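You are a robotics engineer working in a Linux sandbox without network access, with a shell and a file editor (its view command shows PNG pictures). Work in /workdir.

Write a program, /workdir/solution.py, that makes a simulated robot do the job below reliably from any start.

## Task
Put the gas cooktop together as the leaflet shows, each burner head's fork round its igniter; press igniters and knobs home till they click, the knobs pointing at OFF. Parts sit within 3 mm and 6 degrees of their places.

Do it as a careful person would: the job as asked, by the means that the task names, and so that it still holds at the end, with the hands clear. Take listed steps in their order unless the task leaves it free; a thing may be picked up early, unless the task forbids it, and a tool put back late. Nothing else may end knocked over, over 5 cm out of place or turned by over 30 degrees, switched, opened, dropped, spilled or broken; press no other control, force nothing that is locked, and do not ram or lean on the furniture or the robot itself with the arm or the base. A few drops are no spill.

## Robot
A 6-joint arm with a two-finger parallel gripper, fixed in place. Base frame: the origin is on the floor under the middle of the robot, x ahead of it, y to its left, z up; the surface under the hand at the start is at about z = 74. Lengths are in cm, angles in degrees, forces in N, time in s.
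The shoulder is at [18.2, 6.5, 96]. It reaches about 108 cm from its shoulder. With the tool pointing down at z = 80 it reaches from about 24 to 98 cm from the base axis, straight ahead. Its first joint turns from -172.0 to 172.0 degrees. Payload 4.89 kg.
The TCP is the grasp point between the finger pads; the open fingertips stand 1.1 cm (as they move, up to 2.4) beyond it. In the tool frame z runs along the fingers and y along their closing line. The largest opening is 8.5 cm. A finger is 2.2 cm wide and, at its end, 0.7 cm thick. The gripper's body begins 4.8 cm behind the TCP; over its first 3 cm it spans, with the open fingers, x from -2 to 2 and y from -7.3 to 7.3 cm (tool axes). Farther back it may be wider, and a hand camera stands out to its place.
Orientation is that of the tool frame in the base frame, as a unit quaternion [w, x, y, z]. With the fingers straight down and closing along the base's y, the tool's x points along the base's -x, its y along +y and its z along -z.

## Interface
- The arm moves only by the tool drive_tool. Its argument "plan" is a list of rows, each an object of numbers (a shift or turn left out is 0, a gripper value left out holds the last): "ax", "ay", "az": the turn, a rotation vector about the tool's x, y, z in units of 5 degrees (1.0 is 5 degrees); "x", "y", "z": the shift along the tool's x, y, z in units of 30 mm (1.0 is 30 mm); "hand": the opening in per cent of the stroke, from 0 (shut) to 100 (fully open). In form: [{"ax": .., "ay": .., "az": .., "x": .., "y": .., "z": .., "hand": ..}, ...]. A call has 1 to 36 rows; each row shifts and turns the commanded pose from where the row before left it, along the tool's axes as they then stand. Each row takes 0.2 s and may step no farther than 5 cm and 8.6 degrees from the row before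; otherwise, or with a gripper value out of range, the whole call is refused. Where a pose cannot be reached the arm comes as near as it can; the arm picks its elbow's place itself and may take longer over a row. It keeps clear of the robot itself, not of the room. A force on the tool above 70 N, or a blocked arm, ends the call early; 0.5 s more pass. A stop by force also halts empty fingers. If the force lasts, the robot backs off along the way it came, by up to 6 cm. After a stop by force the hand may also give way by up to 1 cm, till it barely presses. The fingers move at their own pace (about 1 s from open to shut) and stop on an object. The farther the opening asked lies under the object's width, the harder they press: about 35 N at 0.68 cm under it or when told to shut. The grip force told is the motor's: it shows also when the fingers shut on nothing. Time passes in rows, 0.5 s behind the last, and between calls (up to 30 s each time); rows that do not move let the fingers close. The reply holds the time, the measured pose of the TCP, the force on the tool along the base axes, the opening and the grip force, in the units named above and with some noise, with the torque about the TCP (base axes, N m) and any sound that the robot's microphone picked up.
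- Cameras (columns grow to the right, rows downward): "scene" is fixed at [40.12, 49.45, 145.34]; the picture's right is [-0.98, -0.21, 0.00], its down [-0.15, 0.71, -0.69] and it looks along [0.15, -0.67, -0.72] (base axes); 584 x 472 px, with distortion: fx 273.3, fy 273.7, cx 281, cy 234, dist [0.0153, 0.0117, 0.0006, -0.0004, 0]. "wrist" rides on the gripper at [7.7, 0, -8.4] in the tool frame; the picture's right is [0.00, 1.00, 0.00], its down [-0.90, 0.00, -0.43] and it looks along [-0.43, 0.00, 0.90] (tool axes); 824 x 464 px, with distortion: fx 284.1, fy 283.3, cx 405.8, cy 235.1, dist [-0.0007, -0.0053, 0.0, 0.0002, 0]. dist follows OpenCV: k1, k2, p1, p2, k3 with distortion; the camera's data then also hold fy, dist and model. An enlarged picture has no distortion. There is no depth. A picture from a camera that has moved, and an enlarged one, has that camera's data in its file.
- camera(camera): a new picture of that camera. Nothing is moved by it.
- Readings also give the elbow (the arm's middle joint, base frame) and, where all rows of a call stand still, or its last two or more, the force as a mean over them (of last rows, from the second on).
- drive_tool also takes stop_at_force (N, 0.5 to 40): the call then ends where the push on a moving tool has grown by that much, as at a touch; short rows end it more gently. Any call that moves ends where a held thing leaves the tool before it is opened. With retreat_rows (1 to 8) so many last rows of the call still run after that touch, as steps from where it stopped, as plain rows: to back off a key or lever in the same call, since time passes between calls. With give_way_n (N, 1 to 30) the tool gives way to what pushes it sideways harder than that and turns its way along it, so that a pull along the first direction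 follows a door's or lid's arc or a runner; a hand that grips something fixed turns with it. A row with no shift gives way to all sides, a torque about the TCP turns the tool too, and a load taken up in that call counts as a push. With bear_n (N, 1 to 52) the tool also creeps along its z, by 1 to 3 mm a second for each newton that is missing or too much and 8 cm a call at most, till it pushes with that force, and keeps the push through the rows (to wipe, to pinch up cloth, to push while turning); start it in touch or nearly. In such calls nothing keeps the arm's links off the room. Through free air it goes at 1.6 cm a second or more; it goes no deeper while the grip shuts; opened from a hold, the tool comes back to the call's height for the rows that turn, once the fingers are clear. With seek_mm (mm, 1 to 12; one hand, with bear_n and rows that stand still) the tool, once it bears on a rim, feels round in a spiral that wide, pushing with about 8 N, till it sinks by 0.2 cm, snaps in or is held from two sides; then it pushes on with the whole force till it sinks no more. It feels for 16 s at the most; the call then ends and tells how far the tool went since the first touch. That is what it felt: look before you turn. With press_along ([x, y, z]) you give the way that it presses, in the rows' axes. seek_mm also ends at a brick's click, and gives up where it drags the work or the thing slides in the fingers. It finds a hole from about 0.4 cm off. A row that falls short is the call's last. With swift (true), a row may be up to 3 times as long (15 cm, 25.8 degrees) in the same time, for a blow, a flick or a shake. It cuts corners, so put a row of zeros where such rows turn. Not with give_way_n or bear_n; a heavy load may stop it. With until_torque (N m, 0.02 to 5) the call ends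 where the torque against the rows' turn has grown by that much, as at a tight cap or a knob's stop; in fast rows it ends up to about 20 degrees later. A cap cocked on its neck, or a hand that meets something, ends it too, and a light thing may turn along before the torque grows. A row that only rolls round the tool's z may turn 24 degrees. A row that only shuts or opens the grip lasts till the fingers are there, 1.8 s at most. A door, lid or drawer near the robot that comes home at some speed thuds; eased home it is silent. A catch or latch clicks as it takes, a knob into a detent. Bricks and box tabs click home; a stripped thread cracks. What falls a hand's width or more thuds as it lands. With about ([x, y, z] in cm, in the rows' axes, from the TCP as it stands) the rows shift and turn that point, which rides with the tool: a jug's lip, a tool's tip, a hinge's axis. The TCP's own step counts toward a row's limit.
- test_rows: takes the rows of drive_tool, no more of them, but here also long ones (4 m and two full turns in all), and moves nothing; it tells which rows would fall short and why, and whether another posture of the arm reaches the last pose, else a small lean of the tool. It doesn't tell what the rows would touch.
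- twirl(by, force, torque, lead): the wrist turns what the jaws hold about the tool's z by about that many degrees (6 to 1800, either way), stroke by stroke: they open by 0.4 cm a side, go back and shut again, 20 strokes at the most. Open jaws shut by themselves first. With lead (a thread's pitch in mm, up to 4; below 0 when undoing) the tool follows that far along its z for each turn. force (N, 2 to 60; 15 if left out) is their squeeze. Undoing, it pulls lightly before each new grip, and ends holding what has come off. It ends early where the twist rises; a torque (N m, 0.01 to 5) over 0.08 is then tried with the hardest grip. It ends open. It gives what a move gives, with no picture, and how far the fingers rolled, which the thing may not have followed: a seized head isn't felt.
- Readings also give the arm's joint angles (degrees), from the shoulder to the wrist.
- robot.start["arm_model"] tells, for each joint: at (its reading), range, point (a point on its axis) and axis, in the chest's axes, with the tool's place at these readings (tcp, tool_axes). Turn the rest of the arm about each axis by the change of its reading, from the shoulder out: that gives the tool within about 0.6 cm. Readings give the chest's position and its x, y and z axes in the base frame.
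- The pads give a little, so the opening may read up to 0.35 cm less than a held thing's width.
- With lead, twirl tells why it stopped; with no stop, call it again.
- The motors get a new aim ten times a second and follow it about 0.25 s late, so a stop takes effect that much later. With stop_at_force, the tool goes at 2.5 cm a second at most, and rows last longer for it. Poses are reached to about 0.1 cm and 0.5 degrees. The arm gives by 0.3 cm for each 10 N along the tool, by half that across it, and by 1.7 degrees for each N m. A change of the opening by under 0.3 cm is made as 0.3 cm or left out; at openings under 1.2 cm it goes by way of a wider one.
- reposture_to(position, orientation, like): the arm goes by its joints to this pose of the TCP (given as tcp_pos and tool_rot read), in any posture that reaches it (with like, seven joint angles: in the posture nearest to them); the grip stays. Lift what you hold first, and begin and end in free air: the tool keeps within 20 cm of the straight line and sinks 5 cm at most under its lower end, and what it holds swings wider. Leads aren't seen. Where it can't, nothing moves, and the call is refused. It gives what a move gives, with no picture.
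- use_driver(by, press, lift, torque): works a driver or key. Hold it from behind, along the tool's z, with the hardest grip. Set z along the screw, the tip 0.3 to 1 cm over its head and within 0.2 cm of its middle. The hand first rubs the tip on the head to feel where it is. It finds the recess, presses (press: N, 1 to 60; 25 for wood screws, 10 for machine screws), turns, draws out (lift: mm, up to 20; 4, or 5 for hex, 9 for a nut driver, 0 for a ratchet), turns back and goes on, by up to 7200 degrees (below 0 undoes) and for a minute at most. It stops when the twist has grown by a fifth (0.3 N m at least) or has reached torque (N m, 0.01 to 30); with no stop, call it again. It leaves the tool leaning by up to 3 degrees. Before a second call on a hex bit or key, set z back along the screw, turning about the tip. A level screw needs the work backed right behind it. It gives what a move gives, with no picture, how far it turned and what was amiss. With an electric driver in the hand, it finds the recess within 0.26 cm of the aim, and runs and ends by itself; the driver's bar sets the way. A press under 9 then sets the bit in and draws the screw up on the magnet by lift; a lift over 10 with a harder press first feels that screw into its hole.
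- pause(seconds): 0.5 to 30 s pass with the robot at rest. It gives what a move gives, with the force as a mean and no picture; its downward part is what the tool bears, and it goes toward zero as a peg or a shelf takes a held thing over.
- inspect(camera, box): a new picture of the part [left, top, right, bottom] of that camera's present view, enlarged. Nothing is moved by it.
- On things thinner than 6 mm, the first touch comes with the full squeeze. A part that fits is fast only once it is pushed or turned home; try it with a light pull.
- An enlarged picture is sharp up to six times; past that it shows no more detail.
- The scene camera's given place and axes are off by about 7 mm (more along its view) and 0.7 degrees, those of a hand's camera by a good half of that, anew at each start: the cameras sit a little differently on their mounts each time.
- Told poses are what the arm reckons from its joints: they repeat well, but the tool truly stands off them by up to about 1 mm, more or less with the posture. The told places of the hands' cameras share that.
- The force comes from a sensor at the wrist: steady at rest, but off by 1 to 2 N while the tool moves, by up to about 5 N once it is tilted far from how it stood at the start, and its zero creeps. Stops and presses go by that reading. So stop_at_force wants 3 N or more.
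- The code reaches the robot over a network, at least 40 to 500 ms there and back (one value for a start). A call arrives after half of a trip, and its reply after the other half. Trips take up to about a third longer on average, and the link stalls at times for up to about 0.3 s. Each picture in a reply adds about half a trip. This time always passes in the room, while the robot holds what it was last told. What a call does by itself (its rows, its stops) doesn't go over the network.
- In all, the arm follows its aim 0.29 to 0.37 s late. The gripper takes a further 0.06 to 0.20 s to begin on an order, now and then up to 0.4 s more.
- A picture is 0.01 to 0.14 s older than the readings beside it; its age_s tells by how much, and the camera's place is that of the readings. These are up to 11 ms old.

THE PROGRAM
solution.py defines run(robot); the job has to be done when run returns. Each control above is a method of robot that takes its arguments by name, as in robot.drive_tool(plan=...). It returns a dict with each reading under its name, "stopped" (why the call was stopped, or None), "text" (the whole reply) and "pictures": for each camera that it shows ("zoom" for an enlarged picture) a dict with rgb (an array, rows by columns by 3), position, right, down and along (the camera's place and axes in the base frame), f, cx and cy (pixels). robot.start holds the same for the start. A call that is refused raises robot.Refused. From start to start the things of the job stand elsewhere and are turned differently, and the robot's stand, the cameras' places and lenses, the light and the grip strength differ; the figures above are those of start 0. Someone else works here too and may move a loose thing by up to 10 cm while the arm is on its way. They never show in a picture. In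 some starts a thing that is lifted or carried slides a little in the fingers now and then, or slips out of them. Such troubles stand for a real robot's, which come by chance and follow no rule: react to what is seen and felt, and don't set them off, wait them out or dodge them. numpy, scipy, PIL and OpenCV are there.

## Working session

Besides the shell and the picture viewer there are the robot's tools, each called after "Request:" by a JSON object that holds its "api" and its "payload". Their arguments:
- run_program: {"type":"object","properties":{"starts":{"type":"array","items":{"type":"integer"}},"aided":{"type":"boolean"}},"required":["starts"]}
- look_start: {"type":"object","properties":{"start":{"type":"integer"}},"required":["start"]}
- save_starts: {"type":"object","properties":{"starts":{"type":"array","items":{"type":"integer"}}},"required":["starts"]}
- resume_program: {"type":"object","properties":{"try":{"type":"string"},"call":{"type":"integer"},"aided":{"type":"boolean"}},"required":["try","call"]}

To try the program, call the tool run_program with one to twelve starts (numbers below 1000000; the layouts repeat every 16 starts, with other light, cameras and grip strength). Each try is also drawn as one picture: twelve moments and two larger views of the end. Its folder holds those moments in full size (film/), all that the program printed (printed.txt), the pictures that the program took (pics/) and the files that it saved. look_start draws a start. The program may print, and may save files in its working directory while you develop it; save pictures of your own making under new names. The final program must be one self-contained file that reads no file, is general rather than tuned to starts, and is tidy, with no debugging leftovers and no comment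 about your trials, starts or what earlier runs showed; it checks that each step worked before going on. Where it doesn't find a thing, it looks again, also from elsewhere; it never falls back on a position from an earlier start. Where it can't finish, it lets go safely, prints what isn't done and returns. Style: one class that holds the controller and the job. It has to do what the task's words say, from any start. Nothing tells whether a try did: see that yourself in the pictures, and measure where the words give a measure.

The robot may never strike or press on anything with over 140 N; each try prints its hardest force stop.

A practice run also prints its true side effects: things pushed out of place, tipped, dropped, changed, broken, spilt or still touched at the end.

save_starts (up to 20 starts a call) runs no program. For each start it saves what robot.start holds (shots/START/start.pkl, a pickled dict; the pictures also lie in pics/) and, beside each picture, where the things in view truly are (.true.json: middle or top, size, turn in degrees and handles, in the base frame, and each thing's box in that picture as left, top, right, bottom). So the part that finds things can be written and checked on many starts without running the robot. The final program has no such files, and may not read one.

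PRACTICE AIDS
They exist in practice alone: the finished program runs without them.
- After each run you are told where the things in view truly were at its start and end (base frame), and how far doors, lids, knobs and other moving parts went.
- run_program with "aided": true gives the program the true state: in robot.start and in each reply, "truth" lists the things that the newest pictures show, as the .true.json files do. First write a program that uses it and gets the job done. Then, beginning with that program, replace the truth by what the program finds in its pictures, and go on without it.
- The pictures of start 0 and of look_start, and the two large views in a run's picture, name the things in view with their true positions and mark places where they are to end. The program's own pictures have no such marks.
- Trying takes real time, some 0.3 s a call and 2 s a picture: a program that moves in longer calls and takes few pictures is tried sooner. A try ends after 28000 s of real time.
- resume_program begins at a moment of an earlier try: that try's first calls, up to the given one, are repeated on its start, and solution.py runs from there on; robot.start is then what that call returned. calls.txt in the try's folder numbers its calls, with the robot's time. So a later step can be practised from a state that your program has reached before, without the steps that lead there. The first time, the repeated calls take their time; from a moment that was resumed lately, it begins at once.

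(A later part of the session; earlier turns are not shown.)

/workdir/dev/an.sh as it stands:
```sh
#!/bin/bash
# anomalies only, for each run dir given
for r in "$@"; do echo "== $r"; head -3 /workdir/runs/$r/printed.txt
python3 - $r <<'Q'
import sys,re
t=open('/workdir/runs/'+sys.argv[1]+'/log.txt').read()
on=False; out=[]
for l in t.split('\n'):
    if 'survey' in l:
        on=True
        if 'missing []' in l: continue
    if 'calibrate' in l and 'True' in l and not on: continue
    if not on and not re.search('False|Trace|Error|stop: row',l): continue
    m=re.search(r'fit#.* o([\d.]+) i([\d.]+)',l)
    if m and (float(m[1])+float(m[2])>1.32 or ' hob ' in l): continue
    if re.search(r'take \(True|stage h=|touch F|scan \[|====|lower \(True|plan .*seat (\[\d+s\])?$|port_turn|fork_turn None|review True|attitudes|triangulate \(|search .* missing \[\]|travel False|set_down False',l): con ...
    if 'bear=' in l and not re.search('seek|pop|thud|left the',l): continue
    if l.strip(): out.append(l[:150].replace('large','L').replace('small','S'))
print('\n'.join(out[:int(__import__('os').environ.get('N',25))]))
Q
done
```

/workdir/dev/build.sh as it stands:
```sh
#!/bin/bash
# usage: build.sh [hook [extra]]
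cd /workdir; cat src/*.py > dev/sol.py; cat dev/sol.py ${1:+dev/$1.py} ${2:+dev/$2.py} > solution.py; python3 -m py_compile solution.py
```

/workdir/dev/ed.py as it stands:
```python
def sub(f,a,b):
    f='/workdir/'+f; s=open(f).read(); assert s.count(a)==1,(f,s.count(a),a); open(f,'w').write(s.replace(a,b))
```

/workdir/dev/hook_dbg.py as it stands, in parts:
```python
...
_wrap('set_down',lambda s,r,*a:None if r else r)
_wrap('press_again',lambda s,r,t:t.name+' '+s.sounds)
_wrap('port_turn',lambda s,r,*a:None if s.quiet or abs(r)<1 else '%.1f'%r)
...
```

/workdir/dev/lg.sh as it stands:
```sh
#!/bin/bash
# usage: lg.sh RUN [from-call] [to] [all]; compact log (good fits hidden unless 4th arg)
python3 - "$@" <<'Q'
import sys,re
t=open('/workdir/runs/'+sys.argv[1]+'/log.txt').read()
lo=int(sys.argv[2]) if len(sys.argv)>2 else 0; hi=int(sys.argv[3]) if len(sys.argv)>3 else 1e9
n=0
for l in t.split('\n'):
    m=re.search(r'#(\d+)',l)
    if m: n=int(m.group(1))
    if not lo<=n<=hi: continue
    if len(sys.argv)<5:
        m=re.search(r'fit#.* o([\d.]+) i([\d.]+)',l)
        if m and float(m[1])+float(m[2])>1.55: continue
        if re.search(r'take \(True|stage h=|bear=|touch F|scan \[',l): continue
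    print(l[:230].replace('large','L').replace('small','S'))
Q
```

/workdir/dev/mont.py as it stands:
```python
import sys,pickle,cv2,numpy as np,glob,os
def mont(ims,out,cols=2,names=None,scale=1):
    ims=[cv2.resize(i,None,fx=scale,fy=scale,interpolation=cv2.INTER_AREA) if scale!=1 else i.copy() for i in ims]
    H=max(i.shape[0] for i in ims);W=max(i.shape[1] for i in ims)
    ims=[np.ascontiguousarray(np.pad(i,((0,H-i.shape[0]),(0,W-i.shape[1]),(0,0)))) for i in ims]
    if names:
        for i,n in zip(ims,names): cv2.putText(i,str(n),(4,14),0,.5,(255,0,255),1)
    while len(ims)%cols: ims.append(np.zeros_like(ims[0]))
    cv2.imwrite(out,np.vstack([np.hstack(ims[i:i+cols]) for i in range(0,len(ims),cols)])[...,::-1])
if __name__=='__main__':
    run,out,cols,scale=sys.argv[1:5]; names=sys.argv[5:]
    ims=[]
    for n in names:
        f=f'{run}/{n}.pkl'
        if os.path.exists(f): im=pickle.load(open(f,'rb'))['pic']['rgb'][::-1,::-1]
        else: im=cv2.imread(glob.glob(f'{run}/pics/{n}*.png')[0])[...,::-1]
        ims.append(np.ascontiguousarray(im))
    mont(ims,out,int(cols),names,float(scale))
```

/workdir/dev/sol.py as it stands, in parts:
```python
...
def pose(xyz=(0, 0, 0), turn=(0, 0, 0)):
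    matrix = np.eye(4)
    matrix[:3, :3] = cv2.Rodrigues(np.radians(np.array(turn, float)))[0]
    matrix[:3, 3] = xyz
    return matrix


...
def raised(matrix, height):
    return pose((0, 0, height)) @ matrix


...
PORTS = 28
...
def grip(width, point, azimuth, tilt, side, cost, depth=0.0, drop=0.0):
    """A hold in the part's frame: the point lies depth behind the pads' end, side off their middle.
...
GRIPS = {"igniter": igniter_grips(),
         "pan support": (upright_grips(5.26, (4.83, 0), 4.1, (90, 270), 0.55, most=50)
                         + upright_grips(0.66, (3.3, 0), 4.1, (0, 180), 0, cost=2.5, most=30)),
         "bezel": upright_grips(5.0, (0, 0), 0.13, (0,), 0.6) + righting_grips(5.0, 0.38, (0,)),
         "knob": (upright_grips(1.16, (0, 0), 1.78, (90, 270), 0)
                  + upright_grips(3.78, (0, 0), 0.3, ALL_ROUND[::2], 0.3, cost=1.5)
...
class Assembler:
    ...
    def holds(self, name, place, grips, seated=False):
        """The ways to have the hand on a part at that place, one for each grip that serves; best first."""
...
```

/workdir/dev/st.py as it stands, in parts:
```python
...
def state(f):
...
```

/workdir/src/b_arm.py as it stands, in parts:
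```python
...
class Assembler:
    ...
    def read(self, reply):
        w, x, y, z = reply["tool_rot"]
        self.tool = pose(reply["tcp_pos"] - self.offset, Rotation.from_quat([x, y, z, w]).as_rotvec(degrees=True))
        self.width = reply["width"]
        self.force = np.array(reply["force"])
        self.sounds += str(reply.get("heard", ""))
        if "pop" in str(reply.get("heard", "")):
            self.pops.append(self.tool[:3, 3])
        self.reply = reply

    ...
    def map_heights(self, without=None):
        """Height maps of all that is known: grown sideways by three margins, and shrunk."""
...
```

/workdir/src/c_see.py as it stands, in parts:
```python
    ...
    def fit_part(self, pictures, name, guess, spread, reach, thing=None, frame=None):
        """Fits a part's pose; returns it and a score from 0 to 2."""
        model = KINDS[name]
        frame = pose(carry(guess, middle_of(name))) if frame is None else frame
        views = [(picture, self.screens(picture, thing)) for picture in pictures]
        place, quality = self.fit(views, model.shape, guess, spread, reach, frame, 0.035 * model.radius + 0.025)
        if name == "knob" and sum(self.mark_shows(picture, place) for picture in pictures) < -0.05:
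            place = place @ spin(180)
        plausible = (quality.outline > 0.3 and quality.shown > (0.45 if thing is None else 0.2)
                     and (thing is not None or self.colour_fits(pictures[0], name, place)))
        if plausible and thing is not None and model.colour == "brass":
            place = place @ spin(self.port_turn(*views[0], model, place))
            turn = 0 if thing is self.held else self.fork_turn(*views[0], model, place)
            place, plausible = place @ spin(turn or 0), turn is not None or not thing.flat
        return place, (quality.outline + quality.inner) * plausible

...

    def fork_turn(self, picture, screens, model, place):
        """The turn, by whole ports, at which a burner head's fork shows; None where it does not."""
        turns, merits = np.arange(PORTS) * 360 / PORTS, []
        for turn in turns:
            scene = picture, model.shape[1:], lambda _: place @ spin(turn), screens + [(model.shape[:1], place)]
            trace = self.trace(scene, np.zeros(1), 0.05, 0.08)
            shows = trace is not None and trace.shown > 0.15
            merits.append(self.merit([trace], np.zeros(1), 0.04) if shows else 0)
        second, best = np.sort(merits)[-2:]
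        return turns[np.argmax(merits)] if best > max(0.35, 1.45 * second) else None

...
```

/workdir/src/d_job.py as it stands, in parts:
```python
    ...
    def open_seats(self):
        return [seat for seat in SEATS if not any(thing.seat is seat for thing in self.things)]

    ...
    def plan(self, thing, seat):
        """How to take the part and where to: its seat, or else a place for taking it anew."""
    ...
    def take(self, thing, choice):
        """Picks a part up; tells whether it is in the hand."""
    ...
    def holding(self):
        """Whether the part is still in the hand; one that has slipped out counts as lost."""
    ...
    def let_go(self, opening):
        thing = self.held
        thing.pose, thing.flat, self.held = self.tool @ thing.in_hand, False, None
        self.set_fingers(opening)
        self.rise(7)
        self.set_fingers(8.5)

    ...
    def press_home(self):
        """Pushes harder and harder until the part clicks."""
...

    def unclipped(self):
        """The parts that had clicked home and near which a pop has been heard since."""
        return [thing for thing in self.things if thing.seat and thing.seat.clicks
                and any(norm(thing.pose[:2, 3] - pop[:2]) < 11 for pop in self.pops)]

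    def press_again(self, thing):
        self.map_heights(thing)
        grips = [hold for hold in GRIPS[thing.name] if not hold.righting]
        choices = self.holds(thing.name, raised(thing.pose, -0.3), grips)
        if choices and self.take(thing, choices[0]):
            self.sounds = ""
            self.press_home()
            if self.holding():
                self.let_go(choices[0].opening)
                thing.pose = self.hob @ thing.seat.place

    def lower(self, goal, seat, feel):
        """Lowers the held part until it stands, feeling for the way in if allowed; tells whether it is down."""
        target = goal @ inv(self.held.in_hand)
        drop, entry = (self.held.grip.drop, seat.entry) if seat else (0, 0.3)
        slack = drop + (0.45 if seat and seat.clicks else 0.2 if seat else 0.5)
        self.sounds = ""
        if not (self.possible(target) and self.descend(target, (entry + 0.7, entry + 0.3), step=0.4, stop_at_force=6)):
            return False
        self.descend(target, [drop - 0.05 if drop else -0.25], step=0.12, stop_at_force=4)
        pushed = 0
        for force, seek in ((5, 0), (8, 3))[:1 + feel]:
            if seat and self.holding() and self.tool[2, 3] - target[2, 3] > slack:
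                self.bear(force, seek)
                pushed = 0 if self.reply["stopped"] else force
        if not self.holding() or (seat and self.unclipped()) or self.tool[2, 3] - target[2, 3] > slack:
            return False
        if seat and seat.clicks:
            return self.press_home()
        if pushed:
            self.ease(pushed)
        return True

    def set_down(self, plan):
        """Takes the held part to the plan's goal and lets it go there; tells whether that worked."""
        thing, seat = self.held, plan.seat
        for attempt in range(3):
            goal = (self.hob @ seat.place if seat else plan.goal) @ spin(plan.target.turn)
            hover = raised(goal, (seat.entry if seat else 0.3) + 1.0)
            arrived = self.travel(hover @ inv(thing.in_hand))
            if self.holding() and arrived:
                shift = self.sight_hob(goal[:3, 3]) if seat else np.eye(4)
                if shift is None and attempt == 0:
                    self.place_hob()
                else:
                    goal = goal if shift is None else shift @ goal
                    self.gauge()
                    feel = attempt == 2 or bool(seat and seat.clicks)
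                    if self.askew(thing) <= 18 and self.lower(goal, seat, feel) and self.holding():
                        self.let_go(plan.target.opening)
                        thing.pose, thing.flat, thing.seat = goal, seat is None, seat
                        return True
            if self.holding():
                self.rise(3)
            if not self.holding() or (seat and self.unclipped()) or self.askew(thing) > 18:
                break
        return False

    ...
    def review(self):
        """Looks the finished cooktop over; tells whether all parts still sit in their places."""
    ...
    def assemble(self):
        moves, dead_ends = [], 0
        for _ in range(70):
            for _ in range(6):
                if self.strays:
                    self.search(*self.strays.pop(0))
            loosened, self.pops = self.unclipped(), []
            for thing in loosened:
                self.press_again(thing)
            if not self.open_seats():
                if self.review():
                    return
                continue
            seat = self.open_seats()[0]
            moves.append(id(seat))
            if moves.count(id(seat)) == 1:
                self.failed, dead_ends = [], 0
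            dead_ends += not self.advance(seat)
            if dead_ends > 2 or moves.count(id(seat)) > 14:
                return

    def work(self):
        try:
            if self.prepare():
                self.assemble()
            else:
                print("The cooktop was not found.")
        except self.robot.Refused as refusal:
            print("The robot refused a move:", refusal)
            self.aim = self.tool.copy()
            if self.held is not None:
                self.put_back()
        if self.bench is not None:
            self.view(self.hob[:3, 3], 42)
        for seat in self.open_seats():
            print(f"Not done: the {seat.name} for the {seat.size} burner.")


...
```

```bash
cd /workdir; python3 - <<'E'
import sys; sys.path.insert(0,'dev')
from ed import sub
sub('src/d_job.py','''        slack = drop + (0.45 if seat and seat.clicks else 0.2 if seat else 0.5)''','''        slack = drop + (0.5 if not seat else entry / 2 if seat.clicks else 0.2)''')
sub('src/c_see.py','''            turn = 0 if thing is self.held else self.fork_turn(*views[0], model, place)
''','''            turn = 0 if thing is self.held else self.fork_turn(*views[0], model, place, thing.seat)
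''')
sub('src/c_see.py','''    def fork_turn(self, picture, screens, model, place):
        """The turn, by whole ports, at which a burner head's fork shows; None where it does not."""
        turns, merits = np.arange(PORTS) * 360 / PORTS, []
''','''    def fork_turn(self, picture, screens, model, place, seated):
        """The turn, by whole ports, at which a burner head's fork shows; None where it does not.

        On its seat, the igniter stands in the way of the fork at one or two ports to either side.
        """
        turns, merits = np.delete(np.arange(PORTS), [1, 2, -2, -1] if seated else []) * 360 / PORTS, []
''')
E
python3 -c "
import numpy as np
print(np.delete(np.arange(28),[]), np.delete(np.arange(28),[1,2,-2,-1]))"; dev/build.sh hook_dbg x_drop
```

```text
[ 0  1  2  3  4  5  6  7  8  9 10 11 12 13 14 15 16 17 18 19 20 21 22 23
 24 25 26 27] [ 0  3  4  5  6  7  8  9 10 11 12 13 14 15 16 17 18 19 20 21 22 23 24 25]
```

Request:
{"api": "run_program", "payload": {"starts": [17,19]}}

```text
start 17: the program ran to its end; ended at 470 s after 206 calls; force stops 0; side effects: none; picture: runs/030_start17/film.png
truly, at the start (base frame, cm): two-burner cooktop body middle [71.1, -33.1, 77.6], turned -132.0 degrees; large drip ring middle [90.1, 11.0, 74.6], turned 66.0 degrees; large burner head middle [97.0, -24.5, 75.0], turned 19.0 degrees; large flame cap middle [86.1, -11.4, 74.7], turned -160.0 degrees; pan support middle [110.8, -10.3, 76.7], turned -112.0 degrees; chrome bezel middle [67.7, -2.5, 74.4], turned 143.0 degrees; small drip ring middle [32.0, -49.4, 74.6], turned -115.0 degrees; small burner head middle [57.1, -55.0, 75.0], turned 24.0 degrees; small flame cap middle [47.3, -44.9, 74.7], turned -108.0 degrees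; pan support middle [43.3, -67.0, 76.7], turned -78.0 degrees; chrome bezel middle [64.3, -66.1, 74.4], turned -32.0 degrees; gas knob middle [75.2, -4.9, 75.5], turned -109.0 degrees; white igniter middle [64.7, -8.9, 74.6], turned -92.0 degrees; gas knob middle [44.9, -28.9, 75.5], turned 139.0 degrees; white igniter middle [56.1, -24.0, 74.6], turned -2.0 degrees
truly, at the end (base frame, cm): two-burner cooktop body middle [71.1, -33.1, 77.6], turned -132.0 degrees; large drip ring middle [79.4, -29.5, 79.6], turned 35.0 degrees; large burner head middle [97.0, -24.5, 75.0], turned 19.0 degrees; large flame cap middle [86.1, -11.4, 74.7], turned -160.0 degrees; pan support middle [110.8, -10.3, 76.7], turned -112.0 degrees; chrome bezel middle [67.7, -2.5, 74.4], turned 143.0 degrees; small drip ring middle [68.4, -41.5, 79.6], turned -152.0 degrees; small burner head middle [57.1, -55.0, 75.0], turned 24.0 degrees; small flame cap middle [47.3, -45.0, 74.7], turned -108.0 degrees; pan support middle [43.3, -67.0, 76.7], turned -78.0 degrees; chrome bezel middle [64.3, -66.1, 74.4], turned -32.0 degrees; gas knob middle [75.2, -4.9, 75.5], turned -109.0 degrees; white igniter middle [79.6, -33.2, 81.4], turned -163.0 degrees; gas knob middle [44.9, -28.9, 75.5], turned 139.0 degrees; white igniter middle [68.4, -42.6, 80.4], turned -71.0 degrees; gas cooktop leaflet middle [97.4, -47.4, 87.3], turned -132.0 degrees
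Not done: the igniter for the small burner.
Not done: the large burner head for the large burner.
Not done: the small burner head for the small burner.
Not done: the large flame cap for the large burner.
Not done: the small flame cap for the small burner.
Not done: the pan support for the large burner.
Not done: the pan support for the small burner.
Not done: the bezel for the large burner.
Not done: the bezel for the small burner.
Not done: the knob for the large burner.
Not done: the knob for the small burner.

start 19: the program ran to its end; ended at 1179 s after 586 calls; force stops 0; side effects: none; picture: runs/030_start19/film.png
truly, at the start (base frame, cm): two-burner cooktop body middle [69.9, -31.4, 77.6], turned -134.0 degrees; large drip ring middle [96.6, 14.5, 74.6], turned -166.0 degrees; large burner head middle [88.8, -15.3, 75.0], turned -148.0 degrees; large flame cap middle [81.0, 7.1, 74.7], turned 144.0 degrees; pan support middle [101.8, -7.8, 76.7], turned -50.0 degrees; chrome bezel middle [66.7, -6.7, 74.4], turned -157.0 degrees; small drip ring middle [23.1, -47.7, 74.6], turned -102.0 degrees; small burner head middle [47.0, -40.6, 75.0], turned 109.0 degrees; small flame cap middle [41.7, -51.7, 74.7], turned -76.0 degrees; pan support middle [52.2, -64.5, 76.7], turned 24.0 degrees; chrome bezel middle [41.7, -30.1, 74.4], turned -116.0 degrees; gas knob middle [82.4, -7.4, 75.5], turned -119.0 degrees; white igniter middle [60.2, -16.1, 74.6], turned 163.0 degrees; gas knob middle [32.4, -39.1, 75.5], turned 54.0 degrees; white igniter middle [52.6, -20.4, 74.6], turned -27.0 degrees
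truly, at the end (base frame, cm): two-burner cooktop body middle [69.9, -31.4, 77.6], turned -134.0 degrees; large drip ring middle [78.2, -28.1, 79.6], turned -164.0 degrees; large burner head middle [78.2, -28.7, 81.0], turned -89.0 degrees; large flame cap middle [78.2, -28.0, 82.1], turned 118.0 degrees; pan support middle [78.3, -28.0, 81.7], turned -134.0 degrees; chrome bezel middle [69.6, -19.7, 79.4], turned -168.0 degrees; small drip ring middle [66.8, -39.9, 79.6], turned 18.0 degrees; small burner head middle [66.9, -40.5, 81.0], turned -89.0 degrees; small flame cap middle [66.9, -39.8, 82.1], turned 34.0 degrees; pan support middle [66.9, -39.9, 81.7], turned 136.0 degrees; chrome bezel middle [58.2, -31.6, 79.4], turned -119.0 degrees; gas knob middle [69.5, -19.7, 81.4], turned -134.0 degrees; white igniter middle [66.9, -43.1, 81.5], turned 1.0 degrees; gas knob middle [58.2, -31.6, 81.4], turned -134.0 degrees; white igniter middle [78.3, -31.8, 81.4], turned -103.0 degrees; gas cooktop leaflet middle [94.9, -45.4, 87.3], turned -140.0 degrees
truly, parts that move: red mailer right inner wall turns from 90 (shut) to 0 (open) degrees: 0 at the start, 0 to 0 on the way, 0 at the end; red mailer right wall top turns from 90 (shut) to 0 (open) degrees: 0 at the start, 0 to 0 on the way, 0 at the end
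```

```bash
cd /workdir; N=45 dev/an.sh 030_start17;  N=90 dev/an.sh 030_start19 | grep -v "fit#"
```

```text
== 030_start17
Not done: the igniter for the small burner.
Not done: the large burner head for the large burner.
Not done: the small burner head for the small burner.
#49 INJECT DROP L drip ring (-37.5 -11.8 -3.59 tilt 0)
#53 lose LOST L drip ring at (-37.5 -11.8 -3.59 tilt 0) 
#81 INJECT DROP S drip ring (27.1 -9.8 -1.72 tilt 0)
#85 lose LOST S drip ring at (27.1 -9.8 -1.72 tilt 0) 
#87 scan_fallen ('S drip ring', [(1.6, 8.7, '(24.4 -9.7 -5.11 tilt 2)'), (1.55, 7.5, '(24.3 -9.7 -4.74 tilt 11)'), (0.97, 2.7, '(24.2 -10.4 0.64 t
#90 examine ('(24.4 -9.7 -5.00 tilt 0)', 'flat', '') [9s]
#116 INJECT DROP igniter (-2.1 -2.9 6.98 tilt 56)
#120 lose LOST igniter at (-2.0 -3.0 7.02 tilt 56) 
   fit#123 igniter d=(-0.01 -0.37 -0.20|-14.6 0.0 -0.0) o0.53 i0.52 s0.58 g0.09 
#123 scan_fallen ('igniter', [(1.68, 2.6, '(-8.9 -6.2 0.56 tilt 89)'), (1.67, 2.6, '(-8.9 -6.2 0.57 tilt 88)'), (1.55, 1.1, '(-9.0 -6.0 0.24 tilt 91)'
#126 examine ('(-8.9 -6.2 0.60 tilt 90)', 'flat', '') [4s]
#126 plan igniter at (-8.9 -6.2 0.60 tilt 90) cost 4.7 w2.9 tilt 15->15 open 4.7 STAGE (-29.2 -20.0 -4.40 tilt 90) [6s]
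   fit#163 igniter d=(0.00 0.14 0.16|-2.0 0.0 -0.0) o0.36 i0.40 s1.00 g0.06 
   fit#165 igniter d=(-0.01 -0.10 -0.32|14.4 -0.0 0.0) o0.27 i0.10 s1.00 g0.02 
#175 INJECT DROP igniter (6.5 3.2 7.69 tilt 13)
#179 lose LOST igniter at (6.6 3.2 7.71 tilt 13) 
   fit#182 igniter d=(-0.00 0.04 0.33|0.0 0.0 0.0) o0.56 i0.51 s0.64 g0.04 
#182 scan_fallen ('igniter', [(1.11, 0.6, '(-21.1 13.8 -4.48 tilt 89)'), (1.11, 0.4, '(-16.4 11.1 1.00 tilt 92)'), (1.12, 0.3, '(-17.2 10.0 0.80 tilt 
#183 examine False 
#187 examine False [4s]
#191 triangulate 0 
#191 examine False [4s]
#193 scan_fallen ('igniter', [(1.57, 1.6, '(8.7 4.2 3.99 tilt 81)')]) [8s]
#196 examine ('(8.3 4.5 1.39 tilt 90)', '', '') [6s]
#196 plan igniter at (8.3 4.5 1.39 tilt 90) cost inf  
#196 roll_out False 
#196 lose LOST igniter at (8.3 4.5 1.39 tilt 90) 
#200 examine ('(8.4 4.5 1.33 tilt 90)', '', '') [5s]
#200 plan igniter at (8.4 4.5 1.33 tilt 90) cost inf  
#200 roll_out False 
#200 lose LOST igniter at (8.4 4.5 1.33 tilt 90) 
#204 examine ('(8.4 4.5 1.37 tilt 90)', '', '') [5s]
#204 plan igniter at (8.4 4.5 1.37 tilt 90) cost inf  
#204 roll_out False 
#204 lose LOST igniter at (8.4 4.5 1.37 tilt 90) 
== 030_start19
#49 INJECT DROP L drip ring (-35.1 -6.5 1.74 tilt 0)
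#53 lose LOST L drip ring at (-35.0 -6.5 1.71 tilt 0) 
#57 disturbed ['knob'] 
#57 scan_fallen ('L drip ring', [(1.65, 8.3, '(-33.8 -6.4 -3.50 tilt 13)'), (1.49, 6.5, '(-33.9 -6.4 -3.83 tilt 23)'), (0.89, 2.2, '(-33.2 -7.2 -0
#60 examine ('(-33.9 -6.4 -3.64 tilt 13)', '', '') [8s]
#90 INJECT DROP S drip ring (16.2 -2.7 3.27 tilt 0)
#94 lose LOST S drip ring at (16.2 -2.6 3.25 tilt 0) 
#96 scan_fallen ('S drip ring', [(1.3, 3.8, '(19.9 -2.0 -2.01 tilt 36)'), (1.3, 3.8, '(19.9 -2.0 -2.11 tilt 35)'), (1.12, 2.8, '(20.0 -1.9 -3.62 t
#99 examine ('(19.7 -2.0 -1.76 tilt 34)', '', '') [6s]
#116 plan igniter at (-4.2 -18.3 -4.41 tilt 90) cost 2.9 w1.2 tilt 0->0 open 3.0 STAGE (10.4 -17.9 -4.40 tilt 90) 
#159 lose LOST igniter at (10.4 -17.9 -4.40 tilt 90) 
#159 verify False 
#159 take (False, 'w', 1.21) 
#163 examine ('(10.0 -18.7 -4.40 tilt 90)', 'flat', '') [5s]
#172 INJECT DROP igniter (10.4 -3.1 7.67 tilt 40)
#176 lose LOST igniter at (10.4 -3.1 7.68 tilt 40) 
#178 scan_fallen ('igniter', [(1.83, 2.3, '(6.3 -5.2 0.52 tilt 89)'), (1.78, 2.1, '(6.4 -5.3 0.61 tilt 91)'), (1.23, 0.4, '(6.7 -5.4 1.01 tilt 92)'), 
#181 examine ('(6.3 -5.2 0.60 tilt 90)', 'flat', '') [6s]
#209 INJECT DROP L burner head (-19.1 3.0 2.50 tilt 0)
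#213 lose LOST L burner head at (-19.2 3.0 2.50 tilt 0) 
#259 INJECT DROP L flame cap (-27.6 -12.4 2.62 tilt 3)
#263 lose LOST L flame cap at (-27.6 -12.4 2.64 tilt 3) 
#292 INJECT DROP S flame cap (9.7 4.2 8.13 tilt 26)
#296 lose LOST S flame cap at (9.7 4.3 8.12 tilt 26) 
#299 disturbed ['S burner head'] 
#299 scan_fallen ('S flame cap', [(1.55, 1.1, '(9.0 3.8 2.68 tilt 18)'), (1.4, 1.0, '(9.1 3.8 2.90 tilt 26)'), (1.36, 0.8, '(9.9 14.2 2.23 tilt 11
#302 examine ('(9.0 3.7 3.00 tilt 17)', '', '') [7s]
#328 INJECT DROP pan support (-20.2 4.7 3.61 tilt 1)
#332 lose LOST pan support at (-20.3 4.7 3.67 tilt 0) 
#334 scan_fallen ('pan support', [(1.1, 3.2, '(-19.8 6.6 -5.54 tilt 19)'), (0.91, 2.4, '(-19.0 5.4 -2.45 tilt 22)'), (0.88, 2.1, '(-19.0 6.2 -3.22 til
#337 triangulate 0 
#337 examine False [8s]
#341 triangulate 0 
#341 examine False 
#343 scan_fallen ('pan support', [(1.73, 7.2, '(-19.0 5.5 -2.34 tilt 21)'), (1.2, 2.9, '(-19.6 5.9 -4.82 tilt 18)'), (1.08, 2.8, '(-18.3 5.5 -2.07 til
#346 examine ('(-19.0 5.5 -2.32 tilt 21)', '', '') [11s]
#371 INJECT DROP pan support (16.9 5.5 5.11 tilt 0)
   #372  stop:  F [-0.6, -0.1, 0.6] w 6.45 z 90.25 pop
#375 lose LOST pan support at (17.0 5.6 5.11 tilt 0) 
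#378 scan_fallen ('pan support', [(1.48, 5.9, '(16.4 4.5 -1.47 tilt 29)'), (1.27, 3.1, '(16.8 5.1 -5.27 tilt 26)'), (0.89, 2.0, '(16.4 4.3 -3.22 tilt 
#381 examine ('(16.3 4.5 -1.28 tilt 30)', '', '') [9s]
#407 INJECT DROP bezel (-14.1 -16.6 3.67 tilt 12)
   #408  stop:  F [-0.3, 0.3, 0.2] w 6.25 z 84.82 thud
#411 lose LOST bezel at (-14.2 -16.6 3.67 tilt 12) 
#440 INJECT DROP bezel (16.8 -17.5 0.73 tilt 36)
#444 lose LOST bezel at (16.8 -17.5 0.71 tilt 36) 
#473 INJECT DROP knob (-18.7 -10.1 5.36 tilt 30)
#477 lose LOST knob at (-18.8 -10.1 5.38 tilt 30) 
#479 scan_fallen ('knob', [(0.92, 1.1, '(-33.3 -11.6 -0.46 tilt 41)'), (1.08, 0.9, '(-34.0 -12.1 -1.97 tilt 150)'), (0.85, 0.8, '(-32.6 -12.1 0.74 til
#482 triangulate 0 [4s]
#482 examine False [9s]
#486 examine ('(-34.9 -11.3 -2.45 tilt 132)', '', '') [9s]
#486 plan knob at (-34.9 -11.3 -2.45 tilt 132) cost 3.6 w3.8 tilt 37->50 open 5.6 STAGE (-33.1 -10.9 -3.67 tilt 45) [9s]
#501 lose LOST knob at (-33.1 -10.9 -3.67 tilt 45) 
#505 examine False [8s]
#539 INJECT DROP knob (16.5 -14.8 5.14 tilt 28)
   #540  stop:  F [0.5, 0.0, 0.0] w 2.4 z 87.85 thud
#543 lose LOST knob at (16.5 -14.8 5.15 tilt 28) 
```

```bash
cd /workdir; sed -n 330,520p src/a_geom.py
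```

```text
@lru_cache(maxsize=None)
def aspects_of(name):
    """A part's edges from all sides, as (attitude, points, tangents) for an eye straight above."""
    model, aspects = KINDS[name], []
    for tilt in range(0, 181 if model.radius < 5 else 85, 12):
        count = 1 + int(model.period * np.sin(np.radians(tilt)) / 25)
        for turn in np.arange(count) * model.period / count:
            attitude = pitch(tilt) @ spin(turn) @ pose(-middle_of(name))
            points, tangents, outline = edges_of(model.shape, carry(inv(attitude), 36 * UP), 0.2)
            picks = np.concatenate([group[::1 + len(group) // 32]
                                    for group in map(np.flatnonzero, (outline, ~outline))])
            aspects.append((attitude, carry(attitude, points[picks]), tangents[picks] @ attitude[:3, :3].T))
    return aspects


def tumbled(name, sight):
    """A part's stencils in all attitudes, about its middle, for an eye in the direction sight."""
    lean = pose(turn=unit(np.cross(UP, sight)) * between(UP, sight))
    stencils = []
    for (attitude, points, tangents), turn in product(aspects_of(name), range(0, 360, 15)):
        frame = lean @ spin(turn)
        points, tangents = carry(frame, points), carry(frame, tangents)
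        slopes = heading((tangents - tangents[:, 2:] * sight / sight[2]).T)
        if KINDS[name].radius < 5 or (frame @ attitude)[2, 2] > 0.55:
            stencils.append((frame @ attitude, np.column_stack([points[:, :2], slopes, points[:, [2, 2]]])))
    return stencils


def laid_flat(name, place, level):
    """The pose in which a part that lies about like this rests on a level top."""
    model = KINDS[name]
    middle = carry(place, middle_of(name))
    guide = np.argmax(np.abs(model.rest[0, :3]))
    flat = spin(heading(place[:3, guide] * model.rest[0, guide])) @ model.rest
    return pose((*(middle - carry(flat, middle_of(name)))[:2], level)) @ flat


# ---------------------------------------------------------------- grips


def grip(width, point, azimuth, tilt, side, cost, depth=0.0, drop=0.0):
    """A hold in the part's frame: the point lies depth behind the pads' end, side off their middle.

    drop is how far above its seat the fingers have to let the part go.
    """
    tool = pose(point) @ facing(azimuth, tilt) @ pose((-side, 0, depth - reach_of(width)))
    return Record(width=width, tool=tool, tilt=tilt, cost=cost, drop=drop, righting=depth > 0.3)


def upright_grips(width, at, low, azimuths, slide, cost=0.0, drop=0.0, most=40):
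    """Holds from above; a tilted pad keeps its lower corner at the height low."""
    grips = []
    for azimuth, tilt in product(azimuths, sorted(range(-most, most + 1, 10), key=abs)):
        side = slide * np.sign(tilt)
        height = low + (1.1 - abs(side)) * abs(np.sin(np.radians(tilt)))
        grips.append(grip(width, (*at, height), azimuth, tilt, side, cost + abs(tilt) / 15, drop=drop))
    return grips


def righting_grips(width, height, azimuths):
    """Holds across the rim from the side or from below, for a part that has fallen over."""
    return [grip(width, (0, 0, height), azimuth, sign * tilt, side, abs(side) - depth + 1, depth)
            for azimuth, sign, tilt in product(azimuths, (1, -1), (50, 65, 80, 95, 110, 120))
            for side, depth in ((0, 0.9), (0, 0.4), (0.8, 0.35), (-0.8, 0.35))]


def igniter_grips():
    """High holds for within a fork, slanting ones for lying and standing, steep and endwise ones for lying."""
    grips = [grip(1.19, (0, 0, 0.9 + abs(tilt) / 80), 0, tilt, side, 6)
             for tilt, side in product((0, 15, -15, 30, -30), (0.5, -0.5))]
    for slant, height in product((30, 35, 40, 45, 50), (0.35, 0.55)):
        side = 0.48 / np.cos(np.radians(slant)) - 1.1
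        cost = abs(slant - 35) / 25 + 2 * (height - 0.35)
        grips += [grip(1.19, (0, 0, height), 180, slant, side, cost),
                  grip(1.19, (0, 0, height), 0, -slant, -side, cost + 0.5)]
    for lean, way in product((0, 15, -15, 30, -30), (1, -1)):
        side, depth = 0.6 * np.sign(lean), 0.48 - 0.5 * abs(np.sin(np.radians(lean)))
        grips.append(grip(1.19, (-depth, 0, 0.75), 90 + 90 * way, way * (90 + lean), way * side,
                          abs(lean) / 30))
    for azimuth, side in product((90, -90), (0, 0.7, -0.7)):
        endwise = grip(2.9, (0, 0, 0), azimuth, 0, side, 4 + abs(side), depth=0.3)
        endwise.tool = pose((0, 0, 0.55), (0, 90, 0)) @ endwise.tool
        grips.append(endwise)
    return grips


def clear_of(name, grips):
    """The grips in which the fingers meet the part with their pads only."""
    def clear(hold):
        x, y, z = np.abs(carry(inv(hold.tool), hull_of(name)) + (0, 0, 10)).T
        return not ((x < 1.3) & (y > hold.width / 2 + 0.03) & (z < 10.1 + reach_of(hold.width))).any()
    return list(filter(clear, grips))


ALL_ROUND = range(0, 360, 15)
GRIPS = {"igniter": igniter_grips(),
         "pan support": (upright_grips(5.26, (4.83, 0), 4.1, (90, 270), 0.55, most=50)
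                         + upright_grips(0.66, (3.3, 0), 4.1, (0, 180), 0, cost=2.5, most=30)),
         "bezel": upright_grips(5.0, (0, 0), 0.13, (0,), 0.6) + righting_grips(5.0, 0.38, (0,)),
         "knob": (upright_grips(1.16, (0, 0), 1.78, (90, 270), 0)
                  + upright_grips(3.78, (0, 0), 0.3, ALL_ROUND[::2], 0.3, cost=1.5)
                  + righting_grips(3.78, 0.84, ALL_ROUND))}
for burner in BURNERS:
    across, head = 2 * burner.crown, burner.size + " burner head"
    GRIPS[burner.size + " drip ring"] = upright_grips(1.92, (0, burner.disc + 0.94), 0.38, (0, 180), 0.4,
                                                      drop=0.52)
    GRIPS[head] = clear_of(head, upright_grips(across, (0, 0), 0.95, ALL_ROUND, 0.3)
                           + upright_grips(across, (0, 0), 1.47, (75, 105, 255, 285), 0.9, cost=2.5)
                           + righting_grips(across, 1.44, ALL_ROUND))
    GRIPS[burner.size + " flame cap"] = (upright_grips(across, (0, 0), 0.62, (0,), 0.6)
                                         + righting_grips(across, 0.84, (0,)))

# ---------------------------------------------------------------- pictures

BINS = 8


def to_pixels(picture, points):
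    """Projects points that are given in the camera's frame."""
    depth = np.maximum(points[..., 2], 0.1)
    x, y = points[..., 0] / depth, points[..., 1] / depth
    k1, k2, p1, p2, k3 = picture.dist
    rr = np.minimum(x * x + y * y, 4)
    gain = 1 + rr * (k1 + rr * (k2 + rr * k3))
    bent = (x * gain + 2 * p1 * x * y + p2 * (rr + 2 * x * x),
            y * gain + 2 * p2 * x * y + p1 * (rr + 2 * y * y))
    return np.stack(bent, -1) * picture.focal + picture.centre


def to_rays(picture, pixels):
    (fx, fy), (cx, cy) = picture.focal, picture.centre
    lens = np.array([[fx, 0, cx], [0, fy, cy], [0, 0, 1]])
    flat = cv2.undistortPoints(np.array(pixels, float).reshape(-1, 1, 2), lens, picture.dist)[:, 0]
    return unit(np.column_stack([flat, np.ones(len(flat))]))


def inside(picture, pixels):
    return ((pixels > 3) & (pixels < picture.size - 4)).all(-1)


def sample(image, pixels):
    return cv2.remap(image, pixels.astype(np.float32), None, cv2.INTER_LINEAR, borderMode=cv2.BORDER_REPLICATE)


def contrast(steps):
    """Brightness and colour steps as one edge strength."""
    grey = steps.mean(-1)
    return np.sqrt(grey ** 2 + 2 * ((steps - grey[..., None]) ** 2).sum(-1))


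def edges_across(picture, pixels, normals, reach):
    """The offsets and weights of the picture's edges along each normal."""
    steps = np.arange(-reach - 2, reach + 3)
    grid = pixels[:, None] + steps[None, :, None] * normals[:, None]
    along = normals[:, None, ::-1] * (1, -1)
    tones = sum(sample(picture.tone, grid + s * along) for s in (-1.5, 0, 1.5)) / 3
    strength = contrast((tones[:, 2:] - tones[:, :-2]) / 2)
    left, middle, right = strength[:, :-2], strength[:, 1:-1], strength[:, 2:]
    peak = (middle >= left) & (middle > right)
    shift = 0.5 * (left - right) / np.minimum(left - 2 * middle + right, -1e-9)
    return (steps[2:-2] + np.where(peak, shift, 0),
            np.where(peak, middle ** 2 / (middle ** 2 + 0.025 ** 2), 0))


def edge_pixels(picture):
    """The picture's edge pixels and their directions."""
    dx, dy = (cv2.Sobel(picture.tone, cv2.CV_32F, *order, scale=1 / 8) for order in ((1, 0), (0, 1)))
    channel = (dx * dx + dy * dy).argmax(2)[..., None]
    dx, dy = (np.take_along_axis(d, channel, 2)[..., 0] for d in (dx, dy))
    found = cv2.Canny((dx * 2000).astype(np.int16), (dy * 2000).astype(np.int16), 36, 70,
                      L2gradient=True)
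    v, u = np.nonzero(found)
    return np.column_stack([u, v]).astype(float), unit(np.column_stack([-dy[v, u], dx[v, u]]))


def brass_specks(picture, scale):
    """The middles of small yellow patches; scale is in pixels to the cm."""
    yellow = picture.colour[..., 0] - picture.colour[..., 2]
    size = 2 * int(0.8 * scale) + 1
    speck = cv2.morphologyEx(yellow, cv2.MORPH_TOPHAT, np.ones((size, size), np.uint8))
    found = []
    for limit in (0.33, 0.2):
        _, _, stats, middles = cv2.connectedComponentsWithStats(((speck > limit) & (yellow > 0.45)).astype(np.uint8))
        area = stats[:, cv2.CC_STAT_AREA] / scale ** 2
        found += [middle for middle in middles[(area > 0.12) & (area < 1.3)]
                  if all(norm(middle - other) > 0.5 * scale for other in found)]
    return found
```

```bash
cd /workdir; dev/lg.sh 030_start19 370 400 | cut -c1-150 | head -20; grep -c press_again runs/030_start19/log.txt; ls runs/030_start19/plan*.pkl | tail -8 | tr '\n' ' '; grep -n "pop" runs/030_start19/log.txt | cut -c1-150
```

```text
#371 INJECT DROP pan support (16.9 5.5 5.11 tilt 0)
   #372  stop:  F [-0.6, -0.1, 0.6] w 6.45 z 90.25 pop
#375 lose LOST pan support at (17.0 5.6 5.11 tilt 0) 
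#375 set_down False 
#375 advance ==== S pan support True open 5 t=765 cpu=155 
#378 scan_fallen ('pan support', [(1.48, 5.9, '(16.4 4.5 -1.47 tilt 29)'), (1.27, 3.1, '(16.8 5.1 -5.27 tilt 26)'), (0.89, 2.0, '(16.4 4.3 -3.22 tilt 
#379 attitudes ['(16.3 4.5 -1.33 tilt 29)', '(16.3 5.3 -1.38 tilt 29)'] [6s]
#381 triangulate (1.59, 6.7, '(16.3 4.5 -1.28 tilt 30)') 
#381 examine ('(16.3 4.5 -1.28 tilt 30)', '', '') [9s]
#381 search pan support missing [] [16s]
#381 plan pan support at (16.3 4.5 -1.28 tilt 30) cost 0.6 w5.3 tilt 30->0 open 7.1 seat 
   fit#383 pan support d=(-0.06 0.06 -0.02|-0.0 0.2 0.0) o0.96 i0.57 s0.88 g0.03 
   fit#391 pan support d=(-0.02 0.02 0.09|0.0 -0.1 0.0) o0.84 i0.69 s0.82 g0.02 
#394 lower (True, '(0.01 0.02 0.08|-0.1 -0.0 0.0)', 'Fz', -1.2) 
#398 advance ==== S pan support True open 4 t=816 cpu=172 
#398 plan bezel at (-15.8 -19.5 -5.03 tilt 0) cost 0.5 w5.0 tilt 0->0 open 6.8 seat 
0
runs/030_start19/plan414.pkl runs/030_start19/plan431.pkl runs/030_start19/plan447.pkl runs/030_start19/plan464.pkl runs/030_start19/plan486.pkl runs/030_start19/plan508.pkl runs/030_start19/plan530.pkl runs/030_start19/plan546.pkl 271:   #372  stop:  F [-0.6, -0.1, 0.6] w 6.45 z 90.25 pop
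```

```bash
cd /workdir; cat > dev/t15.py <<'E'
from st import *
a,d,_=state('/workdir/runs/030_start19/plan414.pkl')
allt=a.things
for drop in ([],['pan support'],['pan support','flame cap']):
    a.things=[t for t in allt if not any(x in t.name for x in drop)]
    for th in a.things:
        if th.name=='igniter':
            a.map_heights(th)
            grips=[h for h in GRIPS['igniter'] if not h.righting]
            for dz in (-0.3,-0.15):
                ch=a.holds(th.name,raised(th.pose,dz),grips)
                print(drop,th.seat.size,dz,[(round(c.cost,1),c.grip.tilt,c.turn,c.opening) for c in ch[:5]])
E
cd dev; python3 t15.py
```

```text
[] large -0.3 [(0.2, -30, 15, 2.99), (0.6, 30, 195, 2.99), (0.8, -15, 15, 2.19), (1.0, 0, 15, 2.19), (1.1, 15, 195, 2.19)]
[] large -0.15 [(0.2, -30, 15, 2.99), (0.4, -15, 15, 2.19), (0.6, 30, 195, 2.99), (0.7, 15, 195, 2.19), (1.0, 0, 15, 2.19)]
[] small -0.3 [(0.5, -30, 45, 1.79), (1.0, 30, 225, 1.79), (1.1, 0, 45, 1.79), (1.3, -15, 45, 2.19), (1.6, 0, 225, 1.79)]
[] small -0.15 [(0.5, -30, 45, 1.79), (0.9, -15, 45, 2.19), (1.0, 30, 225, 1.79), (1.1, 0, 45, 1.79), (1.4, 15, 225, 2.19)]
['pan support'] large -0.3 [(0.2, -30, 15, 2.99), (0.2, -15, 15, 2.99), (0.2, 0, 15, 2.99), (0.6, 0, 195, 2.99), (0.6, 15, 195, 2.99)]
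['pan support'] large -0.15 [(0.2, -30, 15, 2.99), (0.2, -15, 15, 2.99), (0.2, 0, 15, 2.99), (0.3, 15, 15, 2.99), (0.5, -15, 195, 2.99)]
['pan support'] small -0.3 [(0.2, -30, 45, 2.99), (0.2, -15, 45, 2.99), (0.2, 0, 45, 2.99), (0.6, 0, 225, 2.99), (0.7, 15, 225, 2.99)]
['pan support'] small -0.15 [(0.2, -30, 45, 2.99), (0.2, -15, 45, 2.99), (0.2, 0, 45, 2.99), (0.2, 15, 45, 2.99), (0.6, -15, 225, 2.99)]
['pan support', 'flame cap'] large -0.3 [(0.2, -30, 15, 2.99), (0.2, -30, 15, 2.99), (0.2, -15, 15, 2.99), (0.2, 0, 15, 2.99), (0.3, 15, 15, 2.99)]
['pan support', 'flame cap'] large -0.15 [(0.2, -30, 30, 2.99), (0.2, -30, 15, 2.99), (0.2, -15, 15, 2.99), (0.2, -15, 15, 2.99), (0.2, 0, 15, 2.99)]
['pan support', 'flame cap'] small -0.3 [(0.2, -30, 60, 2.99), (0.2, -30, 60, 2.99), (0.2, -15, 45, 2.99), (0.2, 0, 45, 2.99), (0.2, 15, 45, 2.99)]
['pan support', 'flame cap'] small -0.15 [(0.2, -30, 75, 2.99), (0.2, -30, 75, 2.99), (0.2, -15, 45, 2.99), (0.2, -15, 45, 2.99), (0.2, 0, 45, 2.99)]
```

```bash
cd /workdir; python3 - <<'E'
import sys,re; sys.path.insert(0,'dev')
from ed import sub
s=open('src/d_job.py').read()
a=s.index('    def unclipped(self):'); b=s.index('    def lower(self')
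s=s[:a]+'''    def press_again(self, thing):
        """Tells whether a seated part clicked anew; None if it could not be taken hold of."""
        self.map_heights(thing)
        grips = [hold for hold in GRIPS[thing.name] if not hold.righting]
        choices = self.holds(thing.name, raised(thing.pose, -0.3), grips)
        if not (choices and self.take(thing, choices[0])):
            return None
        self.sounds = ""
        clicked = self.press_home()
        if self.holding():
            self.let_go(choices[0].opening)
            thing.pose = self.hob @ thing.seat.place
        return clicked

    def mend(self, pop):
        """Something has come unclipped: presses the parts that click, nearest first; tells whether that is settled."""
        clipped = [thing for thing in self.things if thing.seat and thing.seat.clicks]
        for thing in sorted(clipped, key=lambda thing: norm(thing.pose[:3, 3] - pop.place)):
            if id(thing) not in pop.ruled_out:
                clicked = self.press_again(thing)
                if clicked:
                    return True
                if clicked is not None:
                    pop.ruled_out.append(id(thing))
        return all(id(thing) in pop.ruled_out for thing in clipped)

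'''+s[b:]
open('src/d_job.py','w').write(s)
sub('src/d_job.py','(seat and self.unclipped()) or self.tool','(seat and "pop" in self.sounds) or self.tool')
sub('src/d_job.py','(seat and self.unclipped()) or self.askew','(seat and "pop" in self.sounds) or self.askew')
sub('src/d_job.py','''            loosened, self.pops = self.unclipped(), []
            for thing in loosened:
                self.press_again(thing)
            if not self.open_seats():
                if self.review():
''','''            pops, self.pops = self.pops, []
            self.pops.extend(pop for pop in pops if not self.mend(pop))
            if not self.open_seats():
                reviews += 1
                if self.review() and (reviews > 3 or not self.pops):
''')
sub('src/d_job.py','moves, dead_ends = [], 0','moves, dead_ends, reviews = [], 0, 0')
sub('src/d_job.py','''        thing, seat = self.held, plan.seat
        for attempt''','''        thing, seat, self.sounds = self.held, plan.seat, ""
        for attempt''')
sub('src/d_job.py','''            print(f"Not done: the {seat.name} for the {seat.size} burner.")
''','''            print(f"Not done: the {seat.name.removeprefix(seat.size).strip()} of the {seat.size} burner.")
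        if self.pops:
            print("Not done: an igniter or a knob has come unclipped and could not be pressed home again.")
''')
sub('src/b_arm.py','self.pops.append(self.tool[:3, 3])','self.pops.append(Record(place=self.tool[:3, 3], ruled_out=[]))')
sub('dev/hook_dbg.py',"lambda s,r,t:t.name+' '+s.sounds)","lambda s,r,t:'%s %s %s'%(t.name,r,s.sounds))")
E
grep -n "self.pops.extend" src/d_job.py
```

```text
518:            self.pops.extend(pop for pop in pops if not self.mend(pop))
```

```bash
cd /workdir; dev/build.sh hook_dbg
```

```text
(no output)
```

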